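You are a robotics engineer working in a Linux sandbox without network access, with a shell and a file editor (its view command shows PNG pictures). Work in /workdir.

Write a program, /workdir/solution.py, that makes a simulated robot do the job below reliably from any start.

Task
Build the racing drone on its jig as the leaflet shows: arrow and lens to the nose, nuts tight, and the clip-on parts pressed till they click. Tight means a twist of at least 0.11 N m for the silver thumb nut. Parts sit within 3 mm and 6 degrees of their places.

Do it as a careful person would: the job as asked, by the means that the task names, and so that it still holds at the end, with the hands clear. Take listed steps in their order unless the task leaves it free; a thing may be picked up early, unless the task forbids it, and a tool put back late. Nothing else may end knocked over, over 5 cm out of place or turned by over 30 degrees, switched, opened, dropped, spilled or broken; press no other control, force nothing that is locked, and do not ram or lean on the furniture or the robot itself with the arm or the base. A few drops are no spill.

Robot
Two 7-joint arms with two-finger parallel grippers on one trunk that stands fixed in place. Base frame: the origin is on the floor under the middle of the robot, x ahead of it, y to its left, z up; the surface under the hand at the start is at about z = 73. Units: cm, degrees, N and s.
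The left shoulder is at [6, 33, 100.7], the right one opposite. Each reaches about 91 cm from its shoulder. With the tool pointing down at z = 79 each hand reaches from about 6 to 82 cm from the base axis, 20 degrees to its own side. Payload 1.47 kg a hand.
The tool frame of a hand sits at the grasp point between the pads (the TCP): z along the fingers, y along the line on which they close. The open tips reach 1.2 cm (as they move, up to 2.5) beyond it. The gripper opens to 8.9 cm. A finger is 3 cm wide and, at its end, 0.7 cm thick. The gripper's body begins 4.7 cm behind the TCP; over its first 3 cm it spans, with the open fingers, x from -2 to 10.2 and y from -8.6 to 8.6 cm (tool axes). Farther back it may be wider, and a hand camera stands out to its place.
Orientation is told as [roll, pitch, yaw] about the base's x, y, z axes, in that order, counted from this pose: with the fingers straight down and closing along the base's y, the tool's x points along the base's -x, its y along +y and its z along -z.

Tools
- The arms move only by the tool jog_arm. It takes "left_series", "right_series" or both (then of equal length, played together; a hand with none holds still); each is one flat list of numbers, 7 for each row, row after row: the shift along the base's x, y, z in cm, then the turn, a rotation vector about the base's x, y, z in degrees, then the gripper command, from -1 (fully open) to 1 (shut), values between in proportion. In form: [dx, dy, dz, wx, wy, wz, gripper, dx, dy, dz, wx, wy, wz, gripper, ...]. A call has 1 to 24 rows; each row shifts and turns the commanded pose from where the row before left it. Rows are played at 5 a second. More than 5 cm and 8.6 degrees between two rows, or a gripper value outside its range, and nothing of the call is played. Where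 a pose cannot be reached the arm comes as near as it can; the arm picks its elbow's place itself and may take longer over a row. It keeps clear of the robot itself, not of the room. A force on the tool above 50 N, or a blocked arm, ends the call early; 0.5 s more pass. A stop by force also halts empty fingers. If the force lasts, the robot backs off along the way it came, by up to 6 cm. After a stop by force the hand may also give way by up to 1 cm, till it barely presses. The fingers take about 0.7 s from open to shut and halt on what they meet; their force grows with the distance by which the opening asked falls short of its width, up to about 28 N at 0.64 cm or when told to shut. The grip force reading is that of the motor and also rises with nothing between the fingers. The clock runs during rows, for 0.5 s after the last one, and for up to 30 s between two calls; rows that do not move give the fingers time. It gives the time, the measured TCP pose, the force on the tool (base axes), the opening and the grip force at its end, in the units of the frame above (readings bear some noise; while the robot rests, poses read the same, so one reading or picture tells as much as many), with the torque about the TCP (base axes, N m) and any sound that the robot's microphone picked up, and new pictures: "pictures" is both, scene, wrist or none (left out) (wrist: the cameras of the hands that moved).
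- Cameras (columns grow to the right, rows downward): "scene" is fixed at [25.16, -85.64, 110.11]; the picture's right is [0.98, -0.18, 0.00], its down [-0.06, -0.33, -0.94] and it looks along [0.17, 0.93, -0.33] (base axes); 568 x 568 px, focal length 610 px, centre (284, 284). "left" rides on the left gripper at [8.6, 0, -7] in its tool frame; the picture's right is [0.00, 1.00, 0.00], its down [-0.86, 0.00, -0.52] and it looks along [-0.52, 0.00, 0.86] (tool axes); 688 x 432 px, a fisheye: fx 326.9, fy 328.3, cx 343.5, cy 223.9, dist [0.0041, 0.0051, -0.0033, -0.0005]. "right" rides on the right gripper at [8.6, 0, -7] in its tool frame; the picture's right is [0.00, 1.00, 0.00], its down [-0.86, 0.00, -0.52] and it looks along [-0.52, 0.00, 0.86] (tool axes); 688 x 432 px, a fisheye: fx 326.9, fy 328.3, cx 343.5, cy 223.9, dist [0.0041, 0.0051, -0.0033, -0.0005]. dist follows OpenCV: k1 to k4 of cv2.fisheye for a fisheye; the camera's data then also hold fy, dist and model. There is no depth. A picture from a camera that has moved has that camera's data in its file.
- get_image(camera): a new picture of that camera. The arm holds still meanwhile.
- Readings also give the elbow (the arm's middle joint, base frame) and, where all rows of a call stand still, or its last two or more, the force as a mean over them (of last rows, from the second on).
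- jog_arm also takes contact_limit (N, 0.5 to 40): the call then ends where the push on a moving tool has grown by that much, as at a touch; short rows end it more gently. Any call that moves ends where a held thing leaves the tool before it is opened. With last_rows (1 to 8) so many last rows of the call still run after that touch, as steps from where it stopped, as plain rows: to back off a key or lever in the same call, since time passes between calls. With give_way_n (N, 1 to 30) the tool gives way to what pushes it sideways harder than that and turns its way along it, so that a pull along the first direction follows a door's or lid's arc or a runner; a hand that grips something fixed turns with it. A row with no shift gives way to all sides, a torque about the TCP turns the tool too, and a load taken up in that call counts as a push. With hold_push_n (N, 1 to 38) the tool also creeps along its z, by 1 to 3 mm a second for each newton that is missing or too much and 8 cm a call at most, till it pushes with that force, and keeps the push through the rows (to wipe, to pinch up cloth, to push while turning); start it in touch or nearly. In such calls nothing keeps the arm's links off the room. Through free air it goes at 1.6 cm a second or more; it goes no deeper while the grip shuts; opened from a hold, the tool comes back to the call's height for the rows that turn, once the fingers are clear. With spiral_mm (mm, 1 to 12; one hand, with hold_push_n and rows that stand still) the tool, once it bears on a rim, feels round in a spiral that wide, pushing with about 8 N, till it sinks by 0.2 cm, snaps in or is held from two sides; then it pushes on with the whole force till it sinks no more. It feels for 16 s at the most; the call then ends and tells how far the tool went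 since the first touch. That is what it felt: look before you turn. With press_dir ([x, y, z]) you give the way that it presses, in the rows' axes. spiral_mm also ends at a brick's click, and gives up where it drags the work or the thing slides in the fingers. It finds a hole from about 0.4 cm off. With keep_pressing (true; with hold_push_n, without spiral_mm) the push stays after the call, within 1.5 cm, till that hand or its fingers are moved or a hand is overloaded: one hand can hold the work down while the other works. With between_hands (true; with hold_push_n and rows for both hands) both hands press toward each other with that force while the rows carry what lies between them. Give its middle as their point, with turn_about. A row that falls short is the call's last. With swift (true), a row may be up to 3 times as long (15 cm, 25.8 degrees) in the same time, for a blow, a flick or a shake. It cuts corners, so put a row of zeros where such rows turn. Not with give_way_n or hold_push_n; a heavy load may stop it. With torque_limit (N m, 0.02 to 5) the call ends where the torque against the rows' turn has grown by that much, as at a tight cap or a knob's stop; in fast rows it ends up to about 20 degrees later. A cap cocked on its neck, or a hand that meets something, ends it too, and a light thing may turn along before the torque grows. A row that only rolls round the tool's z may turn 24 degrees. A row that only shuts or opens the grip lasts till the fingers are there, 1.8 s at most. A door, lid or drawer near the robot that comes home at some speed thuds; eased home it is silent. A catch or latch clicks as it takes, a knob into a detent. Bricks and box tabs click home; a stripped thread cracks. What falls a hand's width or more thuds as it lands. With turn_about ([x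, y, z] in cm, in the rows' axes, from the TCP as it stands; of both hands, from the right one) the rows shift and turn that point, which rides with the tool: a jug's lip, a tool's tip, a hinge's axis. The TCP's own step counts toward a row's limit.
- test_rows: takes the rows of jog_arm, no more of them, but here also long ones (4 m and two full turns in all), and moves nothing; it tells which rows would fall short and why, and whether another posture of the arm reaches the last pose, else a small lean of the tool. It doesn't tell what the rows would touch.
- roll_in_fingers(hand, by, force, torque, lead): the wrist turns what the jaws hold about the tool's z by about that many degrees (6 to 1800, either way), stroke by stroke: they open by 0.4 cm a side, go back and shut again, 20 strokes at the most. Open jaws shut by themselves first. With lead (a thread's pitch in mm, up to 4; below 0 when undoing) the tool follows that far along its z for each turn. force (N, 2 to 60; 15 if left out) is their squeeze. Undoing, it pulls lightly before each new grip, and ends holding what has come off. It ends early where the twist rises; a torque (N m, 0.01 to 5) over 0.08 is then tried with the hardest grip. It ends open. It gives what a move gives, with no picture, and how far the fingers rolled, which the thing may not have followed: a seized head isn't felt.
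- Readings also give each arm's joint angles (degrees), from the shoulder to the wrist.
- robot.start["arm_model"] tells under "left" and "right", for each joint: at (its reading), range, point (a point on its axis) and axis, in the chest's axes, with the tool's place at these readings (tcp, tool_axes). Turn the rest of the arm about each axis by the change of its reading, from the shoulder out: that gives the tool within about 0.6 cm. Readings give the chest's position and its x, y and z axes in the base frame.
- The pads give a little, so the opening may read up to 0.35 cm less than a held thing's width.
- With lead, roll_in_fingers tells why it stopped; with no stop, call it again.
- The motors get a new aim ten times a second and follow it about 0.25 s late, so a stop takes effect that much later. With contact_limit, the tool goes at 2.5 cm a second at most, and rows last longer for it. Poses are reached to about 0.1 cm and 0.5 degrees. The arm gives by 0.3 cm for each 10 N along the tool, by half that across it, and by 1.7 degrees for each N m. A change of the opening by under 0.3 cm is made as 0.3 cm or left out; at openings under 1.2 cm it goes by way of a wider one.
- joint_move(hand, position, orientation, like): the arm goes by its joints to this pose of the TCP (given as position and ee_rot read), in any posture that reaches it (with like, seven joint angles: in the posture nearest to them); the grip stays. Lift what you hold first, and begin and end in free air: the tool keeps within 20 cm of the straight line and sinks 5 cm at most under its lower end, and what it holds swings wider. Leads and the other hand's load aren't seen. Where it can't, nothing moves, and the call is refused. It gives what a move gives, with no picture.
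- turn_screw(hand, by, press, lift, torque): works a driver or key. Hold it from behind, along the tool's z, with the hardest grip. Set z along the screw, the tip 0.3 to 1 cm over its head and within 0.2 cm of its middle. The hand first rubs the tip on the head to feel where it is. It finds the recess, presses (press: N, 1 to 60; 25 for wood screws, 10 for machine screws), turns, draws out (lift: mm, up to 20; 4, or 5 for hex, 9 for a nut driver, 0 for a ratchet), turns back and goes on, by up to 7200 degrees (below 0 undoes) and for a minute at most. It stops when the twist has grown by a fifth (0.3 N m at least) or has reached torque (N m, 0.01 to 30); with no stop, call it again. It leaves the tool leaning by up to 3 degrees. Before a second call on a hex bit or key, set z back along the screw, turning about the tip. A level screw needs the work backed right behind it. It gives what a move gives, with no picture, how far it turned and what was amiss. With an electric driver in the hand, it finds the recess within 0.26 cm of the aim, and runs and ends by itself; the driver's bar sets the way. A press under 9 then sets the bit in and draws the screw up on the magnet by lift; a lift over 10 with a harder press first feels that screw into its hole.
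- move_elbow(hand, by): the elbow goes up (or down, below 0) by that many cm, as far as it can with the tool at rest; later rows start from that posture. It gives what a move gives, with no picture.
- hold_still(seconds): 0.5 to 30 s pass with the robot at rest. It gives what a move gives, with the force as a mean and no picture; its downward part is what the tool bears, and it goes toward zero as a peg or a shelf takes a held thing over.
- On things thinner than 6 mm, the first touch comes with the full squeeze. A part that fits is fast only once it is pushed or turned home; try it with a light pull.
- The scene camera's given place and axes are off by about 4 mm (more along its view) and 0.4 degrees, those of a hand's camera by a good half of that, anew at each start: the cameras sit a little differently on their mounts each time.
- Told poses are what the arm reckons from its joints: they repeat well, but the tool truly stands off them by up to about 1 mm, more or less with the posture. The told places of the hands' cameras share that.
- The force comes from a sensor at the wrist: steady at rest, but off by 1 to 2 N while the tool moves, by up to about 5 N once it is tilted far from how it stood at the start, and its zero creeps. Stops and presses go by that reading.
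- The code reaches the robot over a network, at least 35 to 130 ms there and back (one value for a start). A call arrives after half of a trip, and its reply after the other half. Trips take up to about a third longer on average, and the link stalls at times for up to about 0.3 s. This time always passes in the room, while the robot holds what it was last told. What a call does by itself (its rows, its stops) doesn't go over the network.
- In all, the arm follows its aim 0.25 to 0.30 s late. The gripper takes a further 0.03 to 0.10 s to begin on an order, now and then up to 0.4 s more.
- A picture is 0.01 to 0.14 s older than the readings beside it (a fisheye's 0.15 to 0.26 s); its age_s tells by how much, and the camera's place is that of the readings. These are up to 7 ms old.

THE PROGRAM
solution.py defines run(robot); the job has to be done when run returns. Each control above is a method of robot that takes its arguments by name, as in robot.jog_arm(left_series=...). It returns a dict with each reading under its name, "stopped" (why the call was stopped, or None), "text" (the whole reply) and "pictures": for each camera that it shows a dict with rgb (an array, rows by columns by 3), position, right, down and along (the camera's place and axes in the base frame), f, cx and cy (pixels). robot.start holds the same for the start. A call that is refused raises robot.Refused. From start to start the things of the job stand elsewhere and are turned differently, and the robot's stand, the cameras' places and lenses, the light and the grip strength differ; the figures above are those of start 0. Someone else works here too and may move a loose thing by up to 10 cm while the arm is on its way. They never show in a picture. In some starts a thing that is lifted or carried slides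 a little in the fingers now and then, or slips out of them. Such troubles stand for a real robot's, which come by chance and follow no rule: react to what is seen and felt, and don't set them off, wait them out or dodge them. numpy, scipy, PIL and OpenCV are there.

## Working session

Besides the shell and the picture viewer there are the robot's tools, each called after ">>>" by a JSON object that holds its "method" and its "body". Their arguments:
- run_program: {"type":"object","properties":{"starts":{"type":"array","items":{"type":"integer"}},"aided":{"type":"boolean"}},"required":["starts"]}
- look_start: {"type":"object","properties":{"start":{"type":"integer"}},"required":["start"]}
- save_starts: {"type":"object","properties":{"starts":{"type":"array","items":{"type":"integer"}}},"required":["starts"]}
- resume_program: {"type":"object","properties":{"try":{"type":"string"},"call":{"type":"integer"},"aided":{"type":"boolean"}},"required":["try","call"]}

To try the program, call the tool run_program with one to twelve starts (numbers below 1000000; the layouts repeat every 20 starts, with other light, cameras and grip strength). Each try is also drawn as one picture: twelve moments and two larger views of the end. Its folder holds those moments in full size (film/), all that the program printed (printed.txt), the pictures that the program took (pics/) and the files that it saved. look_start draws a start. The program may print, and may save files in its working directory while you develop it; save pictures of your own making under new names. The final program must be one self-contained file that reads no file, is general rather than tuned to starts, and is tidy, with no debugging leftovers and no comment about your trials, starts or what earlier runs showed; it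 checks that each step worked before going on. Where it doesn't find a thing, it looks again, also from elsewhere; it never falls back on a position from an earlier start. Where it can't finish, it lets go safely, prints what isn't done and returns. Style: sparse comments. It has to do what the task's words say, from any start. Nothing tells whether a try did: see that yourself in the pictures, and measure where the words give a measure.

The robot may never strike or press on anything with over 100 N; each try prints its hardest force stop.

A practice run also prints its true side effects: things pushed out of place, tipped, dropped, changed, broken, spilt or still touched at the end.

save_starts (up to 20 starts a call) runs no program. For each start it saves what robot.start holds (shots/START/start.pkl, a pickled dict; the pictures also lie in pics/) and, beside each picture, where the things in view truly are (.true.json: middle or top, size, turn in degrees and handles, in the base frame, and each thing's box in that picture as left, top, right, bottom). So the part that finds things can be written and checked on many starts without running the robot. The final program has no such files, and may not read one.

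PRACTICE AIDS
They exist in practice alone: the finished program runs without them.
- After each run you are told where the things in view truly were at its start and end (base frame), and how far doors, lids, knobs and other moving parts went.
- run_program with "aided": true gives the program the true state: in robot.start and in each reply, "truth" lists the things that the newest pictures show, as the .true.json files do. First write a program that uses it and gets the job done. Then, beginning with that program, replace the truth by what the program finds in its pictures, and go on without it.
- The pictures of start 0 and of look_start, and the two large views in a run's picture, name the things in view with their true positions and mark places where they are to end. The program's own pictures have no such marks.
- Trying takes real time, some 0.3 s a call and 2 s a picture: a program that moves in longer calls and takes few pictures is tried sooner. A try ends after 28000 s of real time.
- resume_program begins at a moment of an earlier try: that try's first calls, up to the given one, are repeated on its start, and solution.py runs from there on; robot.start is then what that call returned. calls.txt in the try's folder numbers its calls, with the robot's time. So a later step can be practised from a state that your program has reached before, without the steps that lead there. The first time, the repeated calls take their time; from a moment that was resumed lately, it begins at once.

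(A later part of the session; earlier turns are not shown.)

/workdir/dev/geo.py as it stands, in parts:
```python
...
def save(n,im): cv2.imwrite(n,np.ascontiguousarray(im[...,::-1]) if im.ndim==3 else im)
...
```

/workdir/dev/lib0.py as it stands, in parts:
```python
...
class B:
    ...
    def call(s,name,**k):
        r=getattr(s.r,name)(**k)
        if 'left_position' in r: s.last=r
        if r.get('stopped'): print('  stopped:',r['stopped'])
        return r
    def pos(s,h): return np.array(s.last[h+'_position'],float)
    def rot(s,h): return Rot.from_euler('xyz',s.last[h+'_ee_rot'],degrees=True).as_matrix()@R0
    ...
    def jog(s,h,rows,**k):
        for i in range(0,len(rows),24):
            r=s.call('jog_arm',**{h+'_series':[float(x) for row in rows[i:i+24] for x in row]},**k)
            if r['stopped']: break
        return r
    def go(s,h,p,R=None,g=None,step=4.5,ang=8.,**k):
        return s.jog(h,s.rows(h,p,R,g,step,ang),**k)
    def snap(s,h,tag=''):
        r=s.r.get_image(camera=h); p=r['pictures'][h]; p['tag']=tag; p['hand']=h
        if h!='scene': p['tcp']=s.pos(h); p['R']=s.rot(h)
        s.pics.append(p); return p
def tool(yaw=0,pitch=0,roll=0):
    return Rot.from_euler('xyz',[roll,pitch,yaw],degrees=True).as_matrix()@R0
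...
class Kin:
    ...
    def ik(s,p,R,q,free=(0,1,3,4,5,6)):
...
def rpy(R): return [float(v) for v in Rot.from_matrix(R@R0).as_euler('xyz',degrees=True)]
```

```bash
cd /workdir; cat >> dev/lib0.py <<'E'
def jm(b,h,p,R,q0=(0,20,0,100,0,60,0)):
    k=Kin(b.r.start,h) if 'arm_model' in b.r.start else pickle.load(open('/workdir/dev/kin_%s.pkl'%h,'rb'))
    q,e=k.ik(np.asarray(p,float),R,q0)
    r=b.call('joint_move',hand=h,position=[float(v) for v in p],orientation=rpy(R),like=[float(v) for v in q])
    print('jm',h,np.round(q),'->',r[h+'_joint angles'],r[h+'_position'],r[h+'_ee_rot'],r['clock'])
    return r
def show(b,h,t=''):
    r=b.last; print(t,r['clock'],r[h+'_position'],r[h+'_ee_rot'],r[h+'_joint angles'],'F',r[h+'_force'],'gap',r[h+'_finger_gap'],r[h+'_gripper_force'])
def gcmd(gap): return 1-2*gap/8.88
E
cat dev/lib0.py > solution.py; cat >> solution.py <<'E'
def run(robot):
    b=B(robot)
    jm(b,'right',[35,-50,100],tool(180))
    jm(b,'left',[45,25,100],tool(180))
    h='left'
    for p,y in (([48,13,90],180),([48,13,90],135),([48,13,90],90),([48,13,90],45),([48,13,90],10),([48,13,90],90),([48,13,90],180),([48,13,90],270),([48,13,90],315),([48,13,90],225),([30,25,85],180),([60,45,85],180)):
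        b.go(h,p,tool(y)); show(b,h,y)
    b.call('hold_still',seconds=1); show(b,h)
    z=[0]*6
    for i in range(3):
        b.jog(h,[z+[-1]]); show(b,h,'zero')
    for i in range(4):
        b.jog(h,[[0.03,0,0,0,0,0.2,-1]]); show(b,h,'tiny')
    b.go(h,[32,58,80],tool(180)); show(b,h)
    for gap in (8.88,7,6,5,4,3,2,1.4,0):
        r=b.jog(h,[z+[gcmd(gap)]]*2); show(b,h,gap); b.snap(h,'gap'); b.pics[-1]['gap']=r[h+'_finger_gap']
    b.go(h,[32,58,76.5]); show(b,h)
    r=b.jog(h,[[0,0,-.1,0,0,0,1]]*20,contact_limit=2); print(r['text'])
    b.call('hold_still',seconds=1); show(b,h)
    for i in range(3):
        b.jog(h,[[0,0,-.1,0,0,0,1]]+[z+[1]]*2); show(b,h,'press')
    b.snap('scene')
    b.go(h,[40,50,90],g=-1)
    jm(b,'right',[40,-45,90],tool(180)); b.snap('scene')
    b.go('right',[40,-45,90],tool(90)); b.snap('scene')
    pickle.dump(b.pics,open('pics.pkl','wb'))
E
```

```text
(no output)
```

>>> {"method": "run_program", "body": {"starts": [0]}}

```text
start 0: the program ran to its end; ended at 74 s after 53 calls; force stops 0; side effects: none; picture: runs/005_start0/film.png
truly, at the start (base frame, cm): red motor arm middle [34.0, 32.0, 74.5], turned -77.0 degrees; blue motor arm middle [38.4, -20.7, 74.5], turned 179.0 degrees; red motor arm middle [75.0, 40.7, 74.5], turned -65.0 degrees; blue motor arm middle [40.9, 0.9, 74.5], turned -178.0 degrees; gold clamp plate middle [57.9, 29.1, 74.3], turned -107.0 degrees; green speed board middle [66.2, 39.9, 73.4], turned 169.0 degrees; purple flight board middle [47.5, 30.3, 73.4], turned -33.0 degrees; drone top deck middle [44.7, -13.0, 74.7], turned -179.0 degrees; orange camera pod middle [32.7, 14.6, 74.3], turned 37.0 degrees; green antenna mount middle [32.0, 20.6, 73.9], turned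 -174.0 degrees; silver thumb nut middle [33.7, 9.7, 73.6], turned -15.0 degrees; silver thumb nut middle [51.8, -0.3, 73.6], turned 22.0 degrees; silver thumb nut middle [52.5, -12.0, 73.6], turned 124.0 degrees; silver thumb nut middle [64.9, -5.7, 73.6], turned 76.0 degrees; yellow clip-in battery middle [63.0, 14.2, 74.6], turned -165.0 degrees; red quick-release propeller middle [44.3, 45.9, 73.8], turned -14.0 degrees
truly, at the end (base frame, cm): red motor arm middle [34.0, 32.0, 74.5], turned -77.0 degrees; blue motor arm middle [38.4, -20.7, 74.5], turned 179.0 degrees; blue motor arm middle [40.9, 0.9, 74.5], turned -178.0 degrees; drone top deck middle [44.7, -13.0, 74.7], turned -179.0 degrees; orange camera pod middle [32.7, 14.6, 74.3], turned 37.0 degrees; green antenna mount middle [32.0, 20.6, 73.9], turned -174.0 degrees; silver thumb nut middle [33.7, 9.7, 73.6], turned -15.0 degrees; silver thumb nut middle [51.8, -0.3, 73.6], turned 22.0 degrees; silver thumb nut middle [52.5, -12.0, 73.6], turned 124.0 degrees; yellow clip-in battery middle [63.0, 14.2, 74.6], turned -165.0 degrees; red quick-release propeller middle [44.3, 45.9, 73.8], turned -14.0 degrees; blue quick-release propeller middle [41.0, -34.3, 73.8], turned 10.0 degrees; red quick-release propeller middle [59.1, 61.4, 73.8], turned -163.0 degrees; blue quick-release propeller middle [56.8, -21.3, 73.8], turned -88.0 degrees; drone bottom plate middle [48.5, 13.0, 77.1], turned -90.0 degrees

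4 50.9 [32.04, 57.94, 79.91] [0.0, 0.1, -179.9] [-12.1, -2.0, -32.0, 151.2, -1.9, 30.5, -42.3] F [0.0, -0.1, 0.1] gap 3.99 0.0
3 52.4 [32.04, 57.94, 79.91] [0.0, 0.1, -179.9] [-12.1, -2.0, -32.0, 151.2, -1.9, 30.5, -42.3] F [0.1, 0.0, 0.0] gap 3.0 0.1
2 53.8 [32.04, 57.94, 79.91] [0.0, 0.1, -179.9] [-12.1, -2.0, -32.0, 151.2, -1.9, 30.5, -42.3] F [0.2, -0.1, -0.1] gap 2.01 0.0
1.4 55.0 [32.04, 57.94, 79.91] [0.0, 0.1, -179.9] [-12.1, -2.0, -32.0, 151.2, -1.9, 30.5, -42.3] F [0.0, -0.1, 0.0] gap 1.41 0.1
0 56.5 [32.04, 57.94, 79.91] [0.0, 0.1, -179.9] [-12.1, -2.0, -32.0, 151.2, -1.9, 30.5, -42.3] F [0.1, -0.1, -0.1] gap 0.0 22.3
 58.1 [32.06, 58.04, 76.57] [-0.2, 0.0, -179.9] [-11.7, 5.5, -31.0, 151.6, 6.7, 23.7, -48.6] F [0.1, 0.0, 0.1] gap 8.88 0.1
  stopped: stopped in row 13 (left hand): the force on the tool changed by as much as was asked; the commanded pose now lies on the row's line, as far along as the tool got
clock: 61.4
left_position: [32.05, 58.08, 75.41]
left_ee_rot: [-0.2, 0.0, -180.0]
left_force: [0.1, 0.1, 0.0]
left_moment: [-0.01, -0.01, 0.0]
left_finger_gap: 0.0
left_gripper_force: 23.3
left_joint angles: [-12.5, 8.2, -29.4, 151.4, 10.6, 21.6, -51.5]
left_elbow: [13.9, 37.39, 128.99]
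right_position: [35.01, -50.0, 99.99]
right_ee_rot: [-0.1, -0.1, -179.9]
right_force: [0.1, -0.1, 0.3]
right_moment: [0.04, 0.01, 0.01]
right_finger_gap: 8.88
right_gripper_force: 0.1
right_joint angles: [-29.2, -27.3, -1.0, 137.3, -0.5, 70.1, -30.1]
right_elbow: [-1.7, -28.79, 129.1]
left joints allow a turn about the tool's z of: [130.0, -260.0]
chest position: [-0.01, 0.0, 100.71]
chest axes: [[1.0, 0.0, 0.0], [0.0, 1.0, 0.0], [0.0, 0.0, 1.0]]
stopped in row 13 (left hand): the force on the tool changed by as much as was asked; the commanded pose now lies on the row's line, as far along as the tool got
 63.0 [32.04, 58.07, 75.41] [-0.2, 0.0, -180.0] [-12.5, 8.2, -29.4, 151.5, 10.6, 21.6, -51.5] F [-0.1, 0.2, 0.1] gap 0.0 22.8
press 64.3 [32.04, 58.07, 75.41] [-0.2, 0.0, -180.0] [-12.5, 8.2, -29.4, 151.4, 10.6, 21.6, -51.5] F [-0.8, -0.6, 2.8] gap 0.0 23.0
press 65.6 [32.05, 58.07, 75.4] [-0.2, 0.0, -180.0] [-12.5, 8.3, -29.4, 151.4, 10.7, 21.7, -51.6] F [-1.7, -1.4, 5.9] gap 0.0 23.2
press 66.9 [32.05, 58.07, 75.4] [-0.1, 0.0, -180.0] [-12.5, 8.3, -29.4, 151.3, 10.7, 21.7, -51.6] F [-2.4, -2.0, 8.8] gap 0.0 22.4
jm right [-19. -16.   0. 145.   0.  51. -19.] -> [-19.2, -15.7, -0.2, 144.9, -0.1, 51.0, -19.5] [40.02, -44.96, 89.97] [0.0, -0.2, -179.8] 70.2
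```

```bash
cd /workdir; head -28 runs/005_start0/printed.txt; python3 - <<'E'
import sys; sys.path.insert(0,'dev')
from geo import *
from lib0 import Kin
s=pickle.load(open('shots/0/start.pkl','rb'))
P=pickle.load(open('runs/005_start0/pics.pkl','rb'))
g=lambda im:(255*(im/255.)**.6).astype(np.uint8)
a=np.vstack([np.hstack([g(P[i]['rgb'][160:]) for i in r]) for r in ((0,2),(4,5),(7,8))])
b=np.hstack([P[10]['rgb'],P[11]['rgb']]); b=np.pad(b,((0,0),(0,a.shape[1]-b.shape[1]),(0,0)))
save('view/a.png',np.vstack([a,b]))
E
```

```text
jm right [-30. -27.   0. 137.   0.  70. -30.] -> [-29.4, -27.3, -1.0, 137.4, -0.4, 70.1, -30.1] [34.97, -50.04, 99.95] [-0.1, -0.1, 180.0] 3.1
jm left [ 12. -15.   0. 127.  -0.  68.  12.] -> [11.9, -15.1, -0.2, 127.1, -0.2, 67.9, 11.7] [44.95, 25.0, 100.04] [-0.1, 0.1, 180.0] 7.1
180 8.5 [48.08, 12.97, 89.98] [-0.2, 0.0, 179.9] [17.7, 3.9, 7.9, 124.0, -0.9, 52.1, 26.1] F [-0.1, 0.2, 0.4] gap 8.88 0.2
135 10.4 [47.99, 12.99, 89.97] [0.3, -0.1, 134.9] [16.0, 3.9, 9.5, 124.0, -0.5, 52.3, -19.3] F [0.1, 0.0, 0.0] gap 8.88 0.0
90 12.3 [47.95, 12.95, 90.02] [-0.1, 0.1, 90.2] [14.5, 3.6, 11.1, 124.3, -0.8, 52.0, -63.7] F [0.1, -0.2, -0.1] gap 8.88 0.0
45 14.2 [48.05, 13.04, 89.98] [0.0, -0.1, 45.0] [13.0, 3.9, 12.6, 124.1, -1.2, 52.1, -108.8] F [0.3, 0.0, -0.1] gap 8.88 0.1
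10 15.8 [47.93, 13.01, 90.02] [0.0, -0.1, 9.9] [11.8, 3.7, 13.9, 124.4, -1.1, 52.0, -143.7] F [0.1, 0.0, 0.0] gap 8.88 0.0
90 18.7 [48.1, 13.0, 89.97] [0.0, 0.2, 90.2] [14.1, 3.9, 11.4, 124.1, -0.7, 52.0, -63.9] F [0.5, 0.0, -0.4] gap 8.88 0.0
180 21.8 [47.98, 13.0, 90.01] [0.0, 0.2, 180.0] [16.7, 3.6, 8.9, 124.4, -0.8, 51.9, 26.0] F [0.1, 0.1, 0.1] gap 8.88 0.3
270 24.8 [47.97, 12.95, 90.03] [0.3, 0.0, -90.0] [19.2, 3.5, 6.4, 124.5, -0.7, 51.8, 116.1] F [0.1, 0.1, 0.0] gap 8.88 0.1
315 26.7 [48.02, 13.1, 89.99] [-0.1, -0.1, -45.1] [20.3, 3.6, 5.1, 124.3, -0.2, 52.0, 160.3] F [-0.2, 0.1, 0.1] gap 8.88 0.1
225 29.8 [48.02, 12.94, 89.94] [0.0, -0.2, -135.0] [17.3, 3.9, 8.3, 124.1, -0.5, 52.1, 70.9] F [0.1, -0.1, 0.0] gap 8.88 0.1
180 31.7 [29.99, 25.05, 85.04] [0.0, 0.2, 179.9] [20.2, -35.2, -2.2, 168.7, -1.8, 46.3, 19.6] F [0.2, 0.0, 0.1] gap 8.88 0.1
180 34.1 [60.05, 45.08, 85.1] [0.1, -0.1, -179.8] [3.1, 24.4, -17.6, 105.8, 9.3, 51.3, -18.7] F [0.1, 0.2, 0.4] gap 8.88 0.1
 35.8 [59.99, 45.01, 85.07] [0.0, 0.0, -179.8] [3.2, 24.2, -17.6, 106.2, 9.2, 50.9, -18.6] F [0.2, 0.3, -0.1] gap 8.88 0.2
zero 36.6 [59.99, 45.01, 85.06] [0.0, 0.0, -179.8] [3.2, 24.2, -17.6, 106.2, 9.2, 50.9, -18.6] F [0.2, 0.4, -0.1] gap 8.88 0.1
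zero 37.5 [59.99, 45.01, 85.06] [0.0, 0.0, -179.8] [3.2, 24.2, -17.6, 106.2, 9.2, 50.9, -18.6] F [0.2, 0.4, -0.1] gap 8.88 0.0
zero 38.4 [59.99, 45.01, 85.06] [0.0, 0.0, -179.8] [3.2, 24.2, -17.6, 106.2, 9.2, 50.9, -18.6] F [0.2, 0.5, -0.2] gap 8.88 0.1
tiny 39.2 [59.99, 45.01, 85.06] [0.0, 0.0, -179.8] [3.2, 24.2, -17.6, 106.2, 9.2, 50.9, -18.6] F [0.2, 0.4, -0.2] gap 8.88 0.0
tiny 40.1 [60.07, 45.01, 85.09] [0.0, 0.0, -179.3] [3.3, 24.3, -17.7, 106.0, 9.3, 51.0, -18.1] F [0.1, 0.0, -0.2] gap 8.88 0.0
tiny 41.0 [60.07, 45.01, 85.09] [0.0, 0.0, -179.3] [3.3, 24.3, -17.7, 106.0, 9.2, 51.0, -18.1] F [0.1, 0.2, -0.2] gap 8.88 0.0
tiny 41.9 [60.07, 45.01, 85.09] [0.0, 0.0, -179.3] [3.3, 24.3, -17.7, 106.0, 9.2, 51.0, -18.1] F [0.0, 0.0, -0.3] gap 8.88 0.1
 44.0 [31.99, 57.95, 79.88] [0.1, 0.3, -180.0] [-12.1, -2.1, -32.1, 151.4, -1.7, 30.3, -42.7] F [0.0, -0.1, 0.0] gap 8.88 0.1
8.88 45.0 [32.04, 57.95, 79.91] [0.0, 0.1, -179.9] [-12.1, -2.0, -32.0, 151.2, -1.9, 30.5, -42.3] F [0.1, -0.1, -0.1] gap 8.88 0.1
7 46.6 [32.04, 57.94, 79.91] [0.0, 0.1, -179.9] [-12.1, -2.0, -32.0, 151.2, -1.9, 30.5, -42.3] F [0.2, 0.0, -0.2] gap 6.99 0.0
6 48.1 [32.04, 57.95, 79.91] [0.0, 0.1, -179.9] [-12.1, -2.0, -32.0, 151.2, -1.9, 30.5, -42.3] F [0.1, -0.1, 0.0] gap 6.0 0.2
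5 49.5 [32.04, 57.94, 79.91] [0.0, 0.1, -179.9] [-12.1, -2.0, -32.0, 151.2, -1.9, 30.5, -42.3] F [0.2, -0.1, -0.1] gap 5.01 0.1
4 50.9 [32.04, 57.94, 79.91] [0.0, 0.1, -179.9] [-12.1, -2.0, -32.0, 151.2, -1.9, 30.5, -42.3] F [0.0, -0.1, 0.1] gap 3.99 0.0
```

View /workdir/view/a.png

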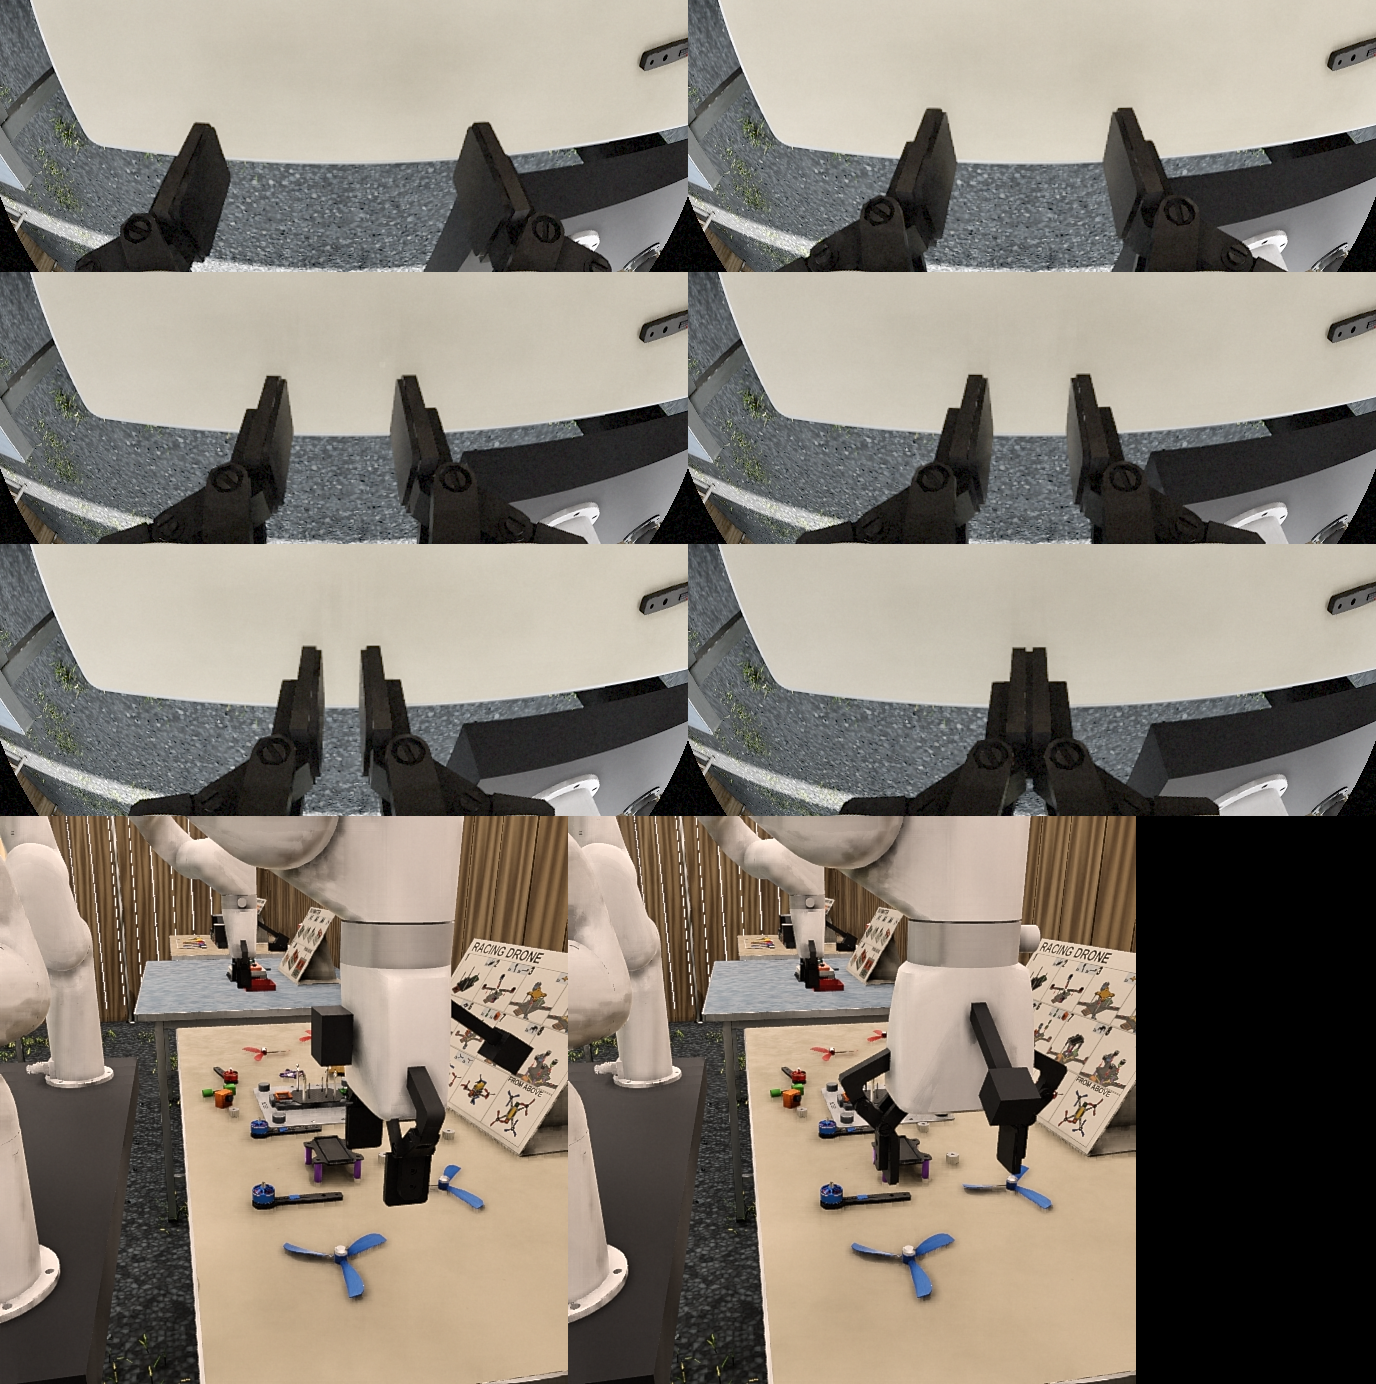

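```bash
cd /workdir
cat >> dev/lib0.py <<'E'
def tip(gap): return 1.2-4.2039+np.sqrt(5.5**2-(3.5465-(8.88-gap)/2)**2)
def turn(b,h,p,yaw,**k):
    q7=b.last[h+'_joint angles'][6]*(1 if h=='left' else -1)
    d=(yaw-rpy(b.rot(h))[2]+180)%360-180
    if abs(q7+d)>180:
        d-=360*np.sign(d)
    y0=rpy(b.rot(h))[2]; p0=b.pos(h)
    if abs(d)>170: b.go(h,(p0+np.array(p))/2,tool(y0+d/2))
    return b.go(h,p,tool(yaw),**k)
E
cat dev/lib0.py > solution.py; cat >> solution.py <<'E'
def pickup(b,h,name,xy,yaw,w,ztip,hover,lean=0):
    z=[0]*6
    R=tool(yaw)@Rot.from_euler('y',lean,degrees=True).as_matrix()
    low=np.array([xy[0],xy[1],73+ztip])
    p=low-R@np.array([-1.5*np.sign(lean)*-1 if lean else 0,0,tip(w)])
    turn(b,h,p+[0,0,9],yaw); 
    if lean: b.go(h,p+[0,0,9],R)
    b.jog(h,[z+[gcmd(w+1.2)]]); b.g[h]=gcmd(w+1.2)
    b.go(h,p+[0,0,4]); b.jog(h,[z+[b.g[h]]]); b.snap(h,name+' above'); b.pics[-1]['gap']=b.last[h+'_finger_gap']
    b.go(h,p+[0,0,.5],R); b.go(h,p,R,step=.2,contact_limit=4); show(b,h,name+' down')
    b.snap(h,name+' at'); b.pics[-1]['gap']=b.last[h+'_finger_gap']
    b.g[h]=1; b.jog(h,[z+[1]]*3); show(b,h,name+' grip')
    b.snap(h,name+' grip'); b.pics[-1]['gap']=b.last[h+'_finger_gap']
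    b.go(h,p+[0,0,9],step=2); b.jog(h,[z+[1]]); show(b,h,name+' up'); b.snap(h,name+' up'); b.pics[-1]['gap']=b.last[h+'_finger_gap']
    if hover:
        turn(b,h,[hover[0],hover[1],b.pos(h)[2]],hover[3]); b.go(h,hover[:3]); b.jog(h,[z+[1]]); b.snap(h,name+' hover'); b.pics[-1]['gap']=b.last[h+'_finger_gap']
        b.go(h,b.pos(h)+[0,0,2]); turn(b,h,p+[0,0,9],yaw)
    b.go(h,p+[0,0,.5],R); b.go(h,p-[0,0,.1],R,step=.2,contact_limit=3)
    b.g[h]=gcmd(w+1.2); b.jog(h,[z+[b.g[h]]]*2); b.go(h,p+[0,0,9])
def u(a): return np.array([np.cos(np.radians(a)),np.sin(np.radians(a))])
def run(robot):
    b=B(robot)
    jm(b,'right',[35,-40,95],tool(180))
    jm(b,'left',[45,25,95],tool(180))
    h='left'; J=np.array([48.5,13.0])
    pickup(b,h,'arm',np.array([34,32])-0*u(-77),-77,1.4,.06,list(J+7.2*u(135))+[82.6,135])
    pickup(b,h,'gold',[57.9,29.1],-107-90,4.8,.9,list(J)+[82.3,180])
    pickup(b,h,'flight',[47.5,30.3],-33+180,4.1,.1,list(J)+[82.3,180])
    pickup(b,h,'speed',[66.2,39.9],169,4.1,.1,list(J)+[82.3,180])
    pickup(b,h,'prop',[44.3,45.9],180,1.4,1.0,None)
    pickup(b,h,'pod',np.array([32.7,14.6])-.45*u(37-90),37+90,2.6,1.0,None)
    pickup(b,h,'ant',np.array([32,20.6]),180+6,1.8,.2,None)
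    b.go(h,[40,45,95])
    h='right'
    pickup(b,h,'deck',[44.7,-13],-179+270,4.9,2.3,list(J)+[84.8,180])
    pickup(b,h,'nut',[52.5,-12],180,1.8,.3,list(J+[-2.7,-2.7])+[83,180])
    pickup(b,h,'batt',[63,14.2],-165+270,2.9,1.6,None)
    pickle.dump(b.pics,open('pics.pkl','wb'))
E
```

```text
(no output)
```

>>> {"method": "run_program", "body": {"starts": [0]}}

```text
start 0: the program ran to its end; ended at 245 s after 210 calls; force stops 0; side effects: none; picture: runs/006_start0/film.png
truly, at the start (base frame, cm): red motor arm middle [34.0, 32.0, 74.5], turned -77.0 degrees; blue motor arm middle [38.4, -20.7, 74.5], turned 179.0 degrees; red motor arm middle [75.0, 40.7, 74.5], turned -65.0 degrees; blue motor arm middle [40.9, 0.9, 74.5], turned -178.0 degrees; gold clamp plate middle [57.9, 29.1, 74.3], turned -107.0 degrees; green speed board middle [66.2, 39.9, 73.4], turned 169.0 degrees; purple flight board middle [47.5, 30.3, 73.4], turned -33.0 degrees; drone top deck middle [44.7, -13.0, 74.7], turned -179.0 degrees; orange camera pod middle [32.7, 14.6, 74.3], turned 37.0 degrees; green antenna mount middle [32.0, 20.6, 73.9], turned -174.0 degrees; silver thumb nut middle [33.7, 9.7, 73.6], turned -15.0 degrees; silver thumb nut middle [51.8, -0.3, 73.6], turned 22.0 degrees; silver thumb nut middle [52.5, -12.0, 73.6], turned 124.0 degrees; silver thumb nut middle [64.9, -5.7, 73.6], turned 76.0 degrees; yellow clip-in battery middle [63.0, 14.2, 74.6], turned -165.0 degrees; red quick-release propeller middle [44.3, 45.9, 73.8], turned -14.0 degrees
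truly, at the end (base frame, cm): red motor arm middle [34.1, 32.0, 74.5], turned -77.0 degrees; blue motor arm middle [38.4, -20.7, 74.5], turned 179.0 degrees; red motor arm middle [75.0, 40.7, 74.5], turned -65.0 degrees; blue motor arm middle [40.9, 0.9, 74.5], turned -178.0 degrees; gold clamp plate middle [57.9, 29.2, 74.3], turned -107.0 degrees; green speed board middle [66.2, 40.0, 73.4], turned 170.0 degrees; purple flight board middle [47.6, 30.5, 73.4], turned -33.0 degrees; drone top deck middle [44.7, -13.0, 74.7], turned -179.0 degrees; orange camera pod middle [32.7, 14.6, 74.3], turned 37.0 degrees; green antenna mount middle [32.1, 20.7, 73.9], turned -174.0 degrees; silver thumb nut middle [33.7, 9.7, 73.6], turned -15.0 degrees; silver thumb nut middle [51.8, -0.3, 73.6], turned 22.0 degrees; silver thumb nut middle [52.5, -12.0, 73.6], turned 123.0 degrees; silver thumb nut middle [64.9, -5.7, 73.6], turned 76.0 degrees; yellow clip-in battery middle [63.0, 14.2, 74.6], turned -165.0 degrees; red quick-release propeller middle [44.6, 46.6, 73.8], turned -15.0 degrees
.2, 127.1] [12.3, -1.7, 22.5, 159.9, 1.3, 21.5, -19.4] F [0.3, -0.1, 0.1] gap 2.61 27.7
pod up 144.4 [32.43, 15.02, 85.45] [-0.3, 0.2, 127.1] [15.4, -20.1, 19.8, 156.4, 9.6, 42.8, -25.9] F [0.6, 0.2, -0.3] gap 2.61 27.9
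  stopped: stopped in row 3 (left hand): the force on the tool changed by as much as was asked; the commanded pose now lies on the row's line, as far along as the tool got
ant down 157.1 [31.89, 20.59, 75.65] [-0.1, -0.1, -174.0] [-1.9, -5.2, 29.7, 165.9, 7.9, 18.9, 26.1] F [0.4, 0.3, 0.1] gap 3.0 0.0
ant grip 158.7 [31.9, 20.58, 75.66] [-0.1, -0.1, -174.0] [-1.9, -5.2, 29.6, 165.9, 8.0, 18.9, 26.1] F [0.3, 0.1, 0.0] gap 1.8 28.0
ant up 161.4 [32.0, 20.59, 84.72] [-0.1, -0.1, -174.0] [3.3, -26.8, 24.3, 162.1, 15.5, 43.8, 19.9] F [0.2, -0.2, -0.1] gap 1.8 27.9
  stopped: stopped in row 4 (left hand): the force on the tool changed by as much as was asked; the commanded pose now lies on the row's line, as far along as the tool got
deck down 178.6 [44.72, -13.06, 77.54] [0.0, 0.2, 91.0] [-8.8, 17.0, 34.9, 135.5, -18.8, 31.9, 130.0] F [0.2, 0.0, 0.5] gap 6.09 0.1
deck grip 180.2 [44.7, -13.05, 77.55] [0.0, 0.2, 91.0] [-8.8, 17.0, 34.9, 135.5, -18.8, 31.9, 130.0] F [0.1, 0.0, 0.4] gap 5.49 27.4
deck up 183.0 [44.71, -13.01, 86.51] [0.0, 0.2, 91.0] [-12.6, 2.5, 40.1, 132.8, -2.5, 45.4, 118.2] F [0.2, 0.1, -0.1] gap 5.49 27.2
  stopped: stopped in row 4 (right hand): the force on the tool changed by as much as was asked; the commanded pose now lies on the row's line, as far along as the tool got
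nut down 206.3 [52.55, -12.06, 75.85] [0.0, 0.1, -179.8] [-13.4, 33.8, 38.7, 117.7, -33.2, 39.5, 46.9] F [0.3, -0.1, 0.6] gap 3.0 0.0
nut grip 208.1 [52.55, -12.06, 75.86] [0.0, 0.1, -179.8] [-13.4, 33.8, 38.7, 117.7, -33.2, 39.6, 46.9] F [0.3, -0.2, 0.6] gap 1.77 28.1
nut up 210.8 [52.51, -12.02, 84.73] [0.0, 0.1, -179.8] [-20.4, 23.5, 48.0, 116.5, -23.0, 49.5, 40.3] F [0.3, 0.1, 0.3] gap 1.77 28.2
  stopped: stopped in row 4 (right hand): the force on the tool changed by as much as was asked; the commanded pose now lies on the row's line, as far along as the tool got
batt down 236.2 [62.23, 13.0, 80.17] [-0.6, -0.4, 108.1] [39.4, 75.7, -0.7, 24.0, 0.8, 79.6, 111.1] F [0.3, -0.1, 0.4] gap 4.05 0.0
batt grip 238.1 [62.21, 13.01, 80.15] [-0.6, -0.3, 108.1] [39.4, 75.7, -0.7, 24.1, 0.8, 79.6, 111.1] F [0.4, 0.0, 0.4] gap 0.0 19.1
batt up 240.0 [62.21, 13.02, 80.33] [-0.6, -0.3, 108.1] [39.4, 75.5, -0.7, 24.0, 0.8, 79.8, 111.1] F [0.4, -0.1, 0.3] gap 0.0 19.3
```

```bash
cd /workdir; grep -E "grip|stopp" runs/006_start0/printed.txt | cut -c1-50,95-170 | head -16; python3 - <<'E'
import sys; sys.path.insert(0,'dev')
from geo import *
P=pickle.load(open('runs/006_start0/pics.pkl','rb'))
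D={p['tag']:p for p in P}
def c(t,x=214,y=150,w=260,h=210,s=1.85):
    im=cv2.resize(np.ascontiguousarray(D[t]['rgb'][y:y+h,x:x+w]),None,fx=s,fy=s,interpolation=cv2.INTER_LANCZOS4).copy()
    cv2.putText(im,t,(5,25),0,.8,(255,255,0),2); return im
save('view/a.png',np.vstack([np.hstack([c(i) for i in r]) for r in (('arm up','arm hover','gold up','gold hover'),('flight up','flight hover','speed hover','deck up'),('deck hover','nut up','nut hover','prop up'),('pod up','ant up','prop at','prop grip'))]))
E
```

```text
arm grip 17.9 [33.91, 32.01, 75.54] [0.0, -0.1, -72.5] F [0.4, 0.1, 0.2] gap 1.47 27.8
  stopped: stopped in row 4 (left hand): the force; the commanded pose now lies on the row's line, as far along as the tool go
gold grip 49.3 [57.86, 29.16, 76.05] [0.3, 0.0, 16.7] F [0.1, 0.1, 0.1] gap 5.49 27.2
flight grip 73.9 [47.47, 30.39, 75.39] [-0.1, -0.1, -25.3] F [0.2, -0.1, -0.1] gap 4.11 27.3
speed grip 98.2 [66.15, 39.89, 75.38] [0.1, -0.1, -15.0] F [0.2, 0.2, 0.2] gap 4.08 27.3
  stopped: stopped in row 3 (left hand): the force; the commanded pose now lies on the row's line, as far along as the tool go
prop grip 124.3 [44.42, 45.91, 77.05] [-0.1, 0.2,  -19.2] F [0.0, 0.2, -0.3] gap 0.0 20.3
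  stopped: stopped in row 2 (left hand): the force; the commanded pose now lies on the row's line, as far along as the tool go
pod grip 141.7 [32.43, 14.93, 76.54] [-0.2, 0.2, 119.4] F [0.3, -0.1, 0.1] gap 2.61 27.7
  stopped: stopped in row 3 (left hand): the force; the commanded pose now lies on the row's line, as far along as the tool go
ant grip 158.7 [31.9, 20.58, 75.66] [-0.1, -0.1, -26.1] F [0.3, 0.1, 0.0] gap 1.8 28.0
  stopped: stopped in row 4 (left hand): the force; the commanded pose now lies on the row's line, as far along as the tool go
deck grip 180.2 [44.7, -13.05, 77.55] [0.0, 0.2, 9130.0] F [0.1, 0.0, 0.4] gap 5.49 27.4
  stopped: stopped in row 4 (right hand): the forcd; the commanded pose now lies on the row's line, as far along as the tool g
nut grip 208.1 [52.55, -12.06, 75.86] [0.0, 0.1, -6, 46.9] F [0.3, -0.2, 0.6] gap 1.77 28.1
  stopped: stopped in row 4 (right hand): the forcd; the commanded pose now lies on the row's line, as far along as the tool g
```

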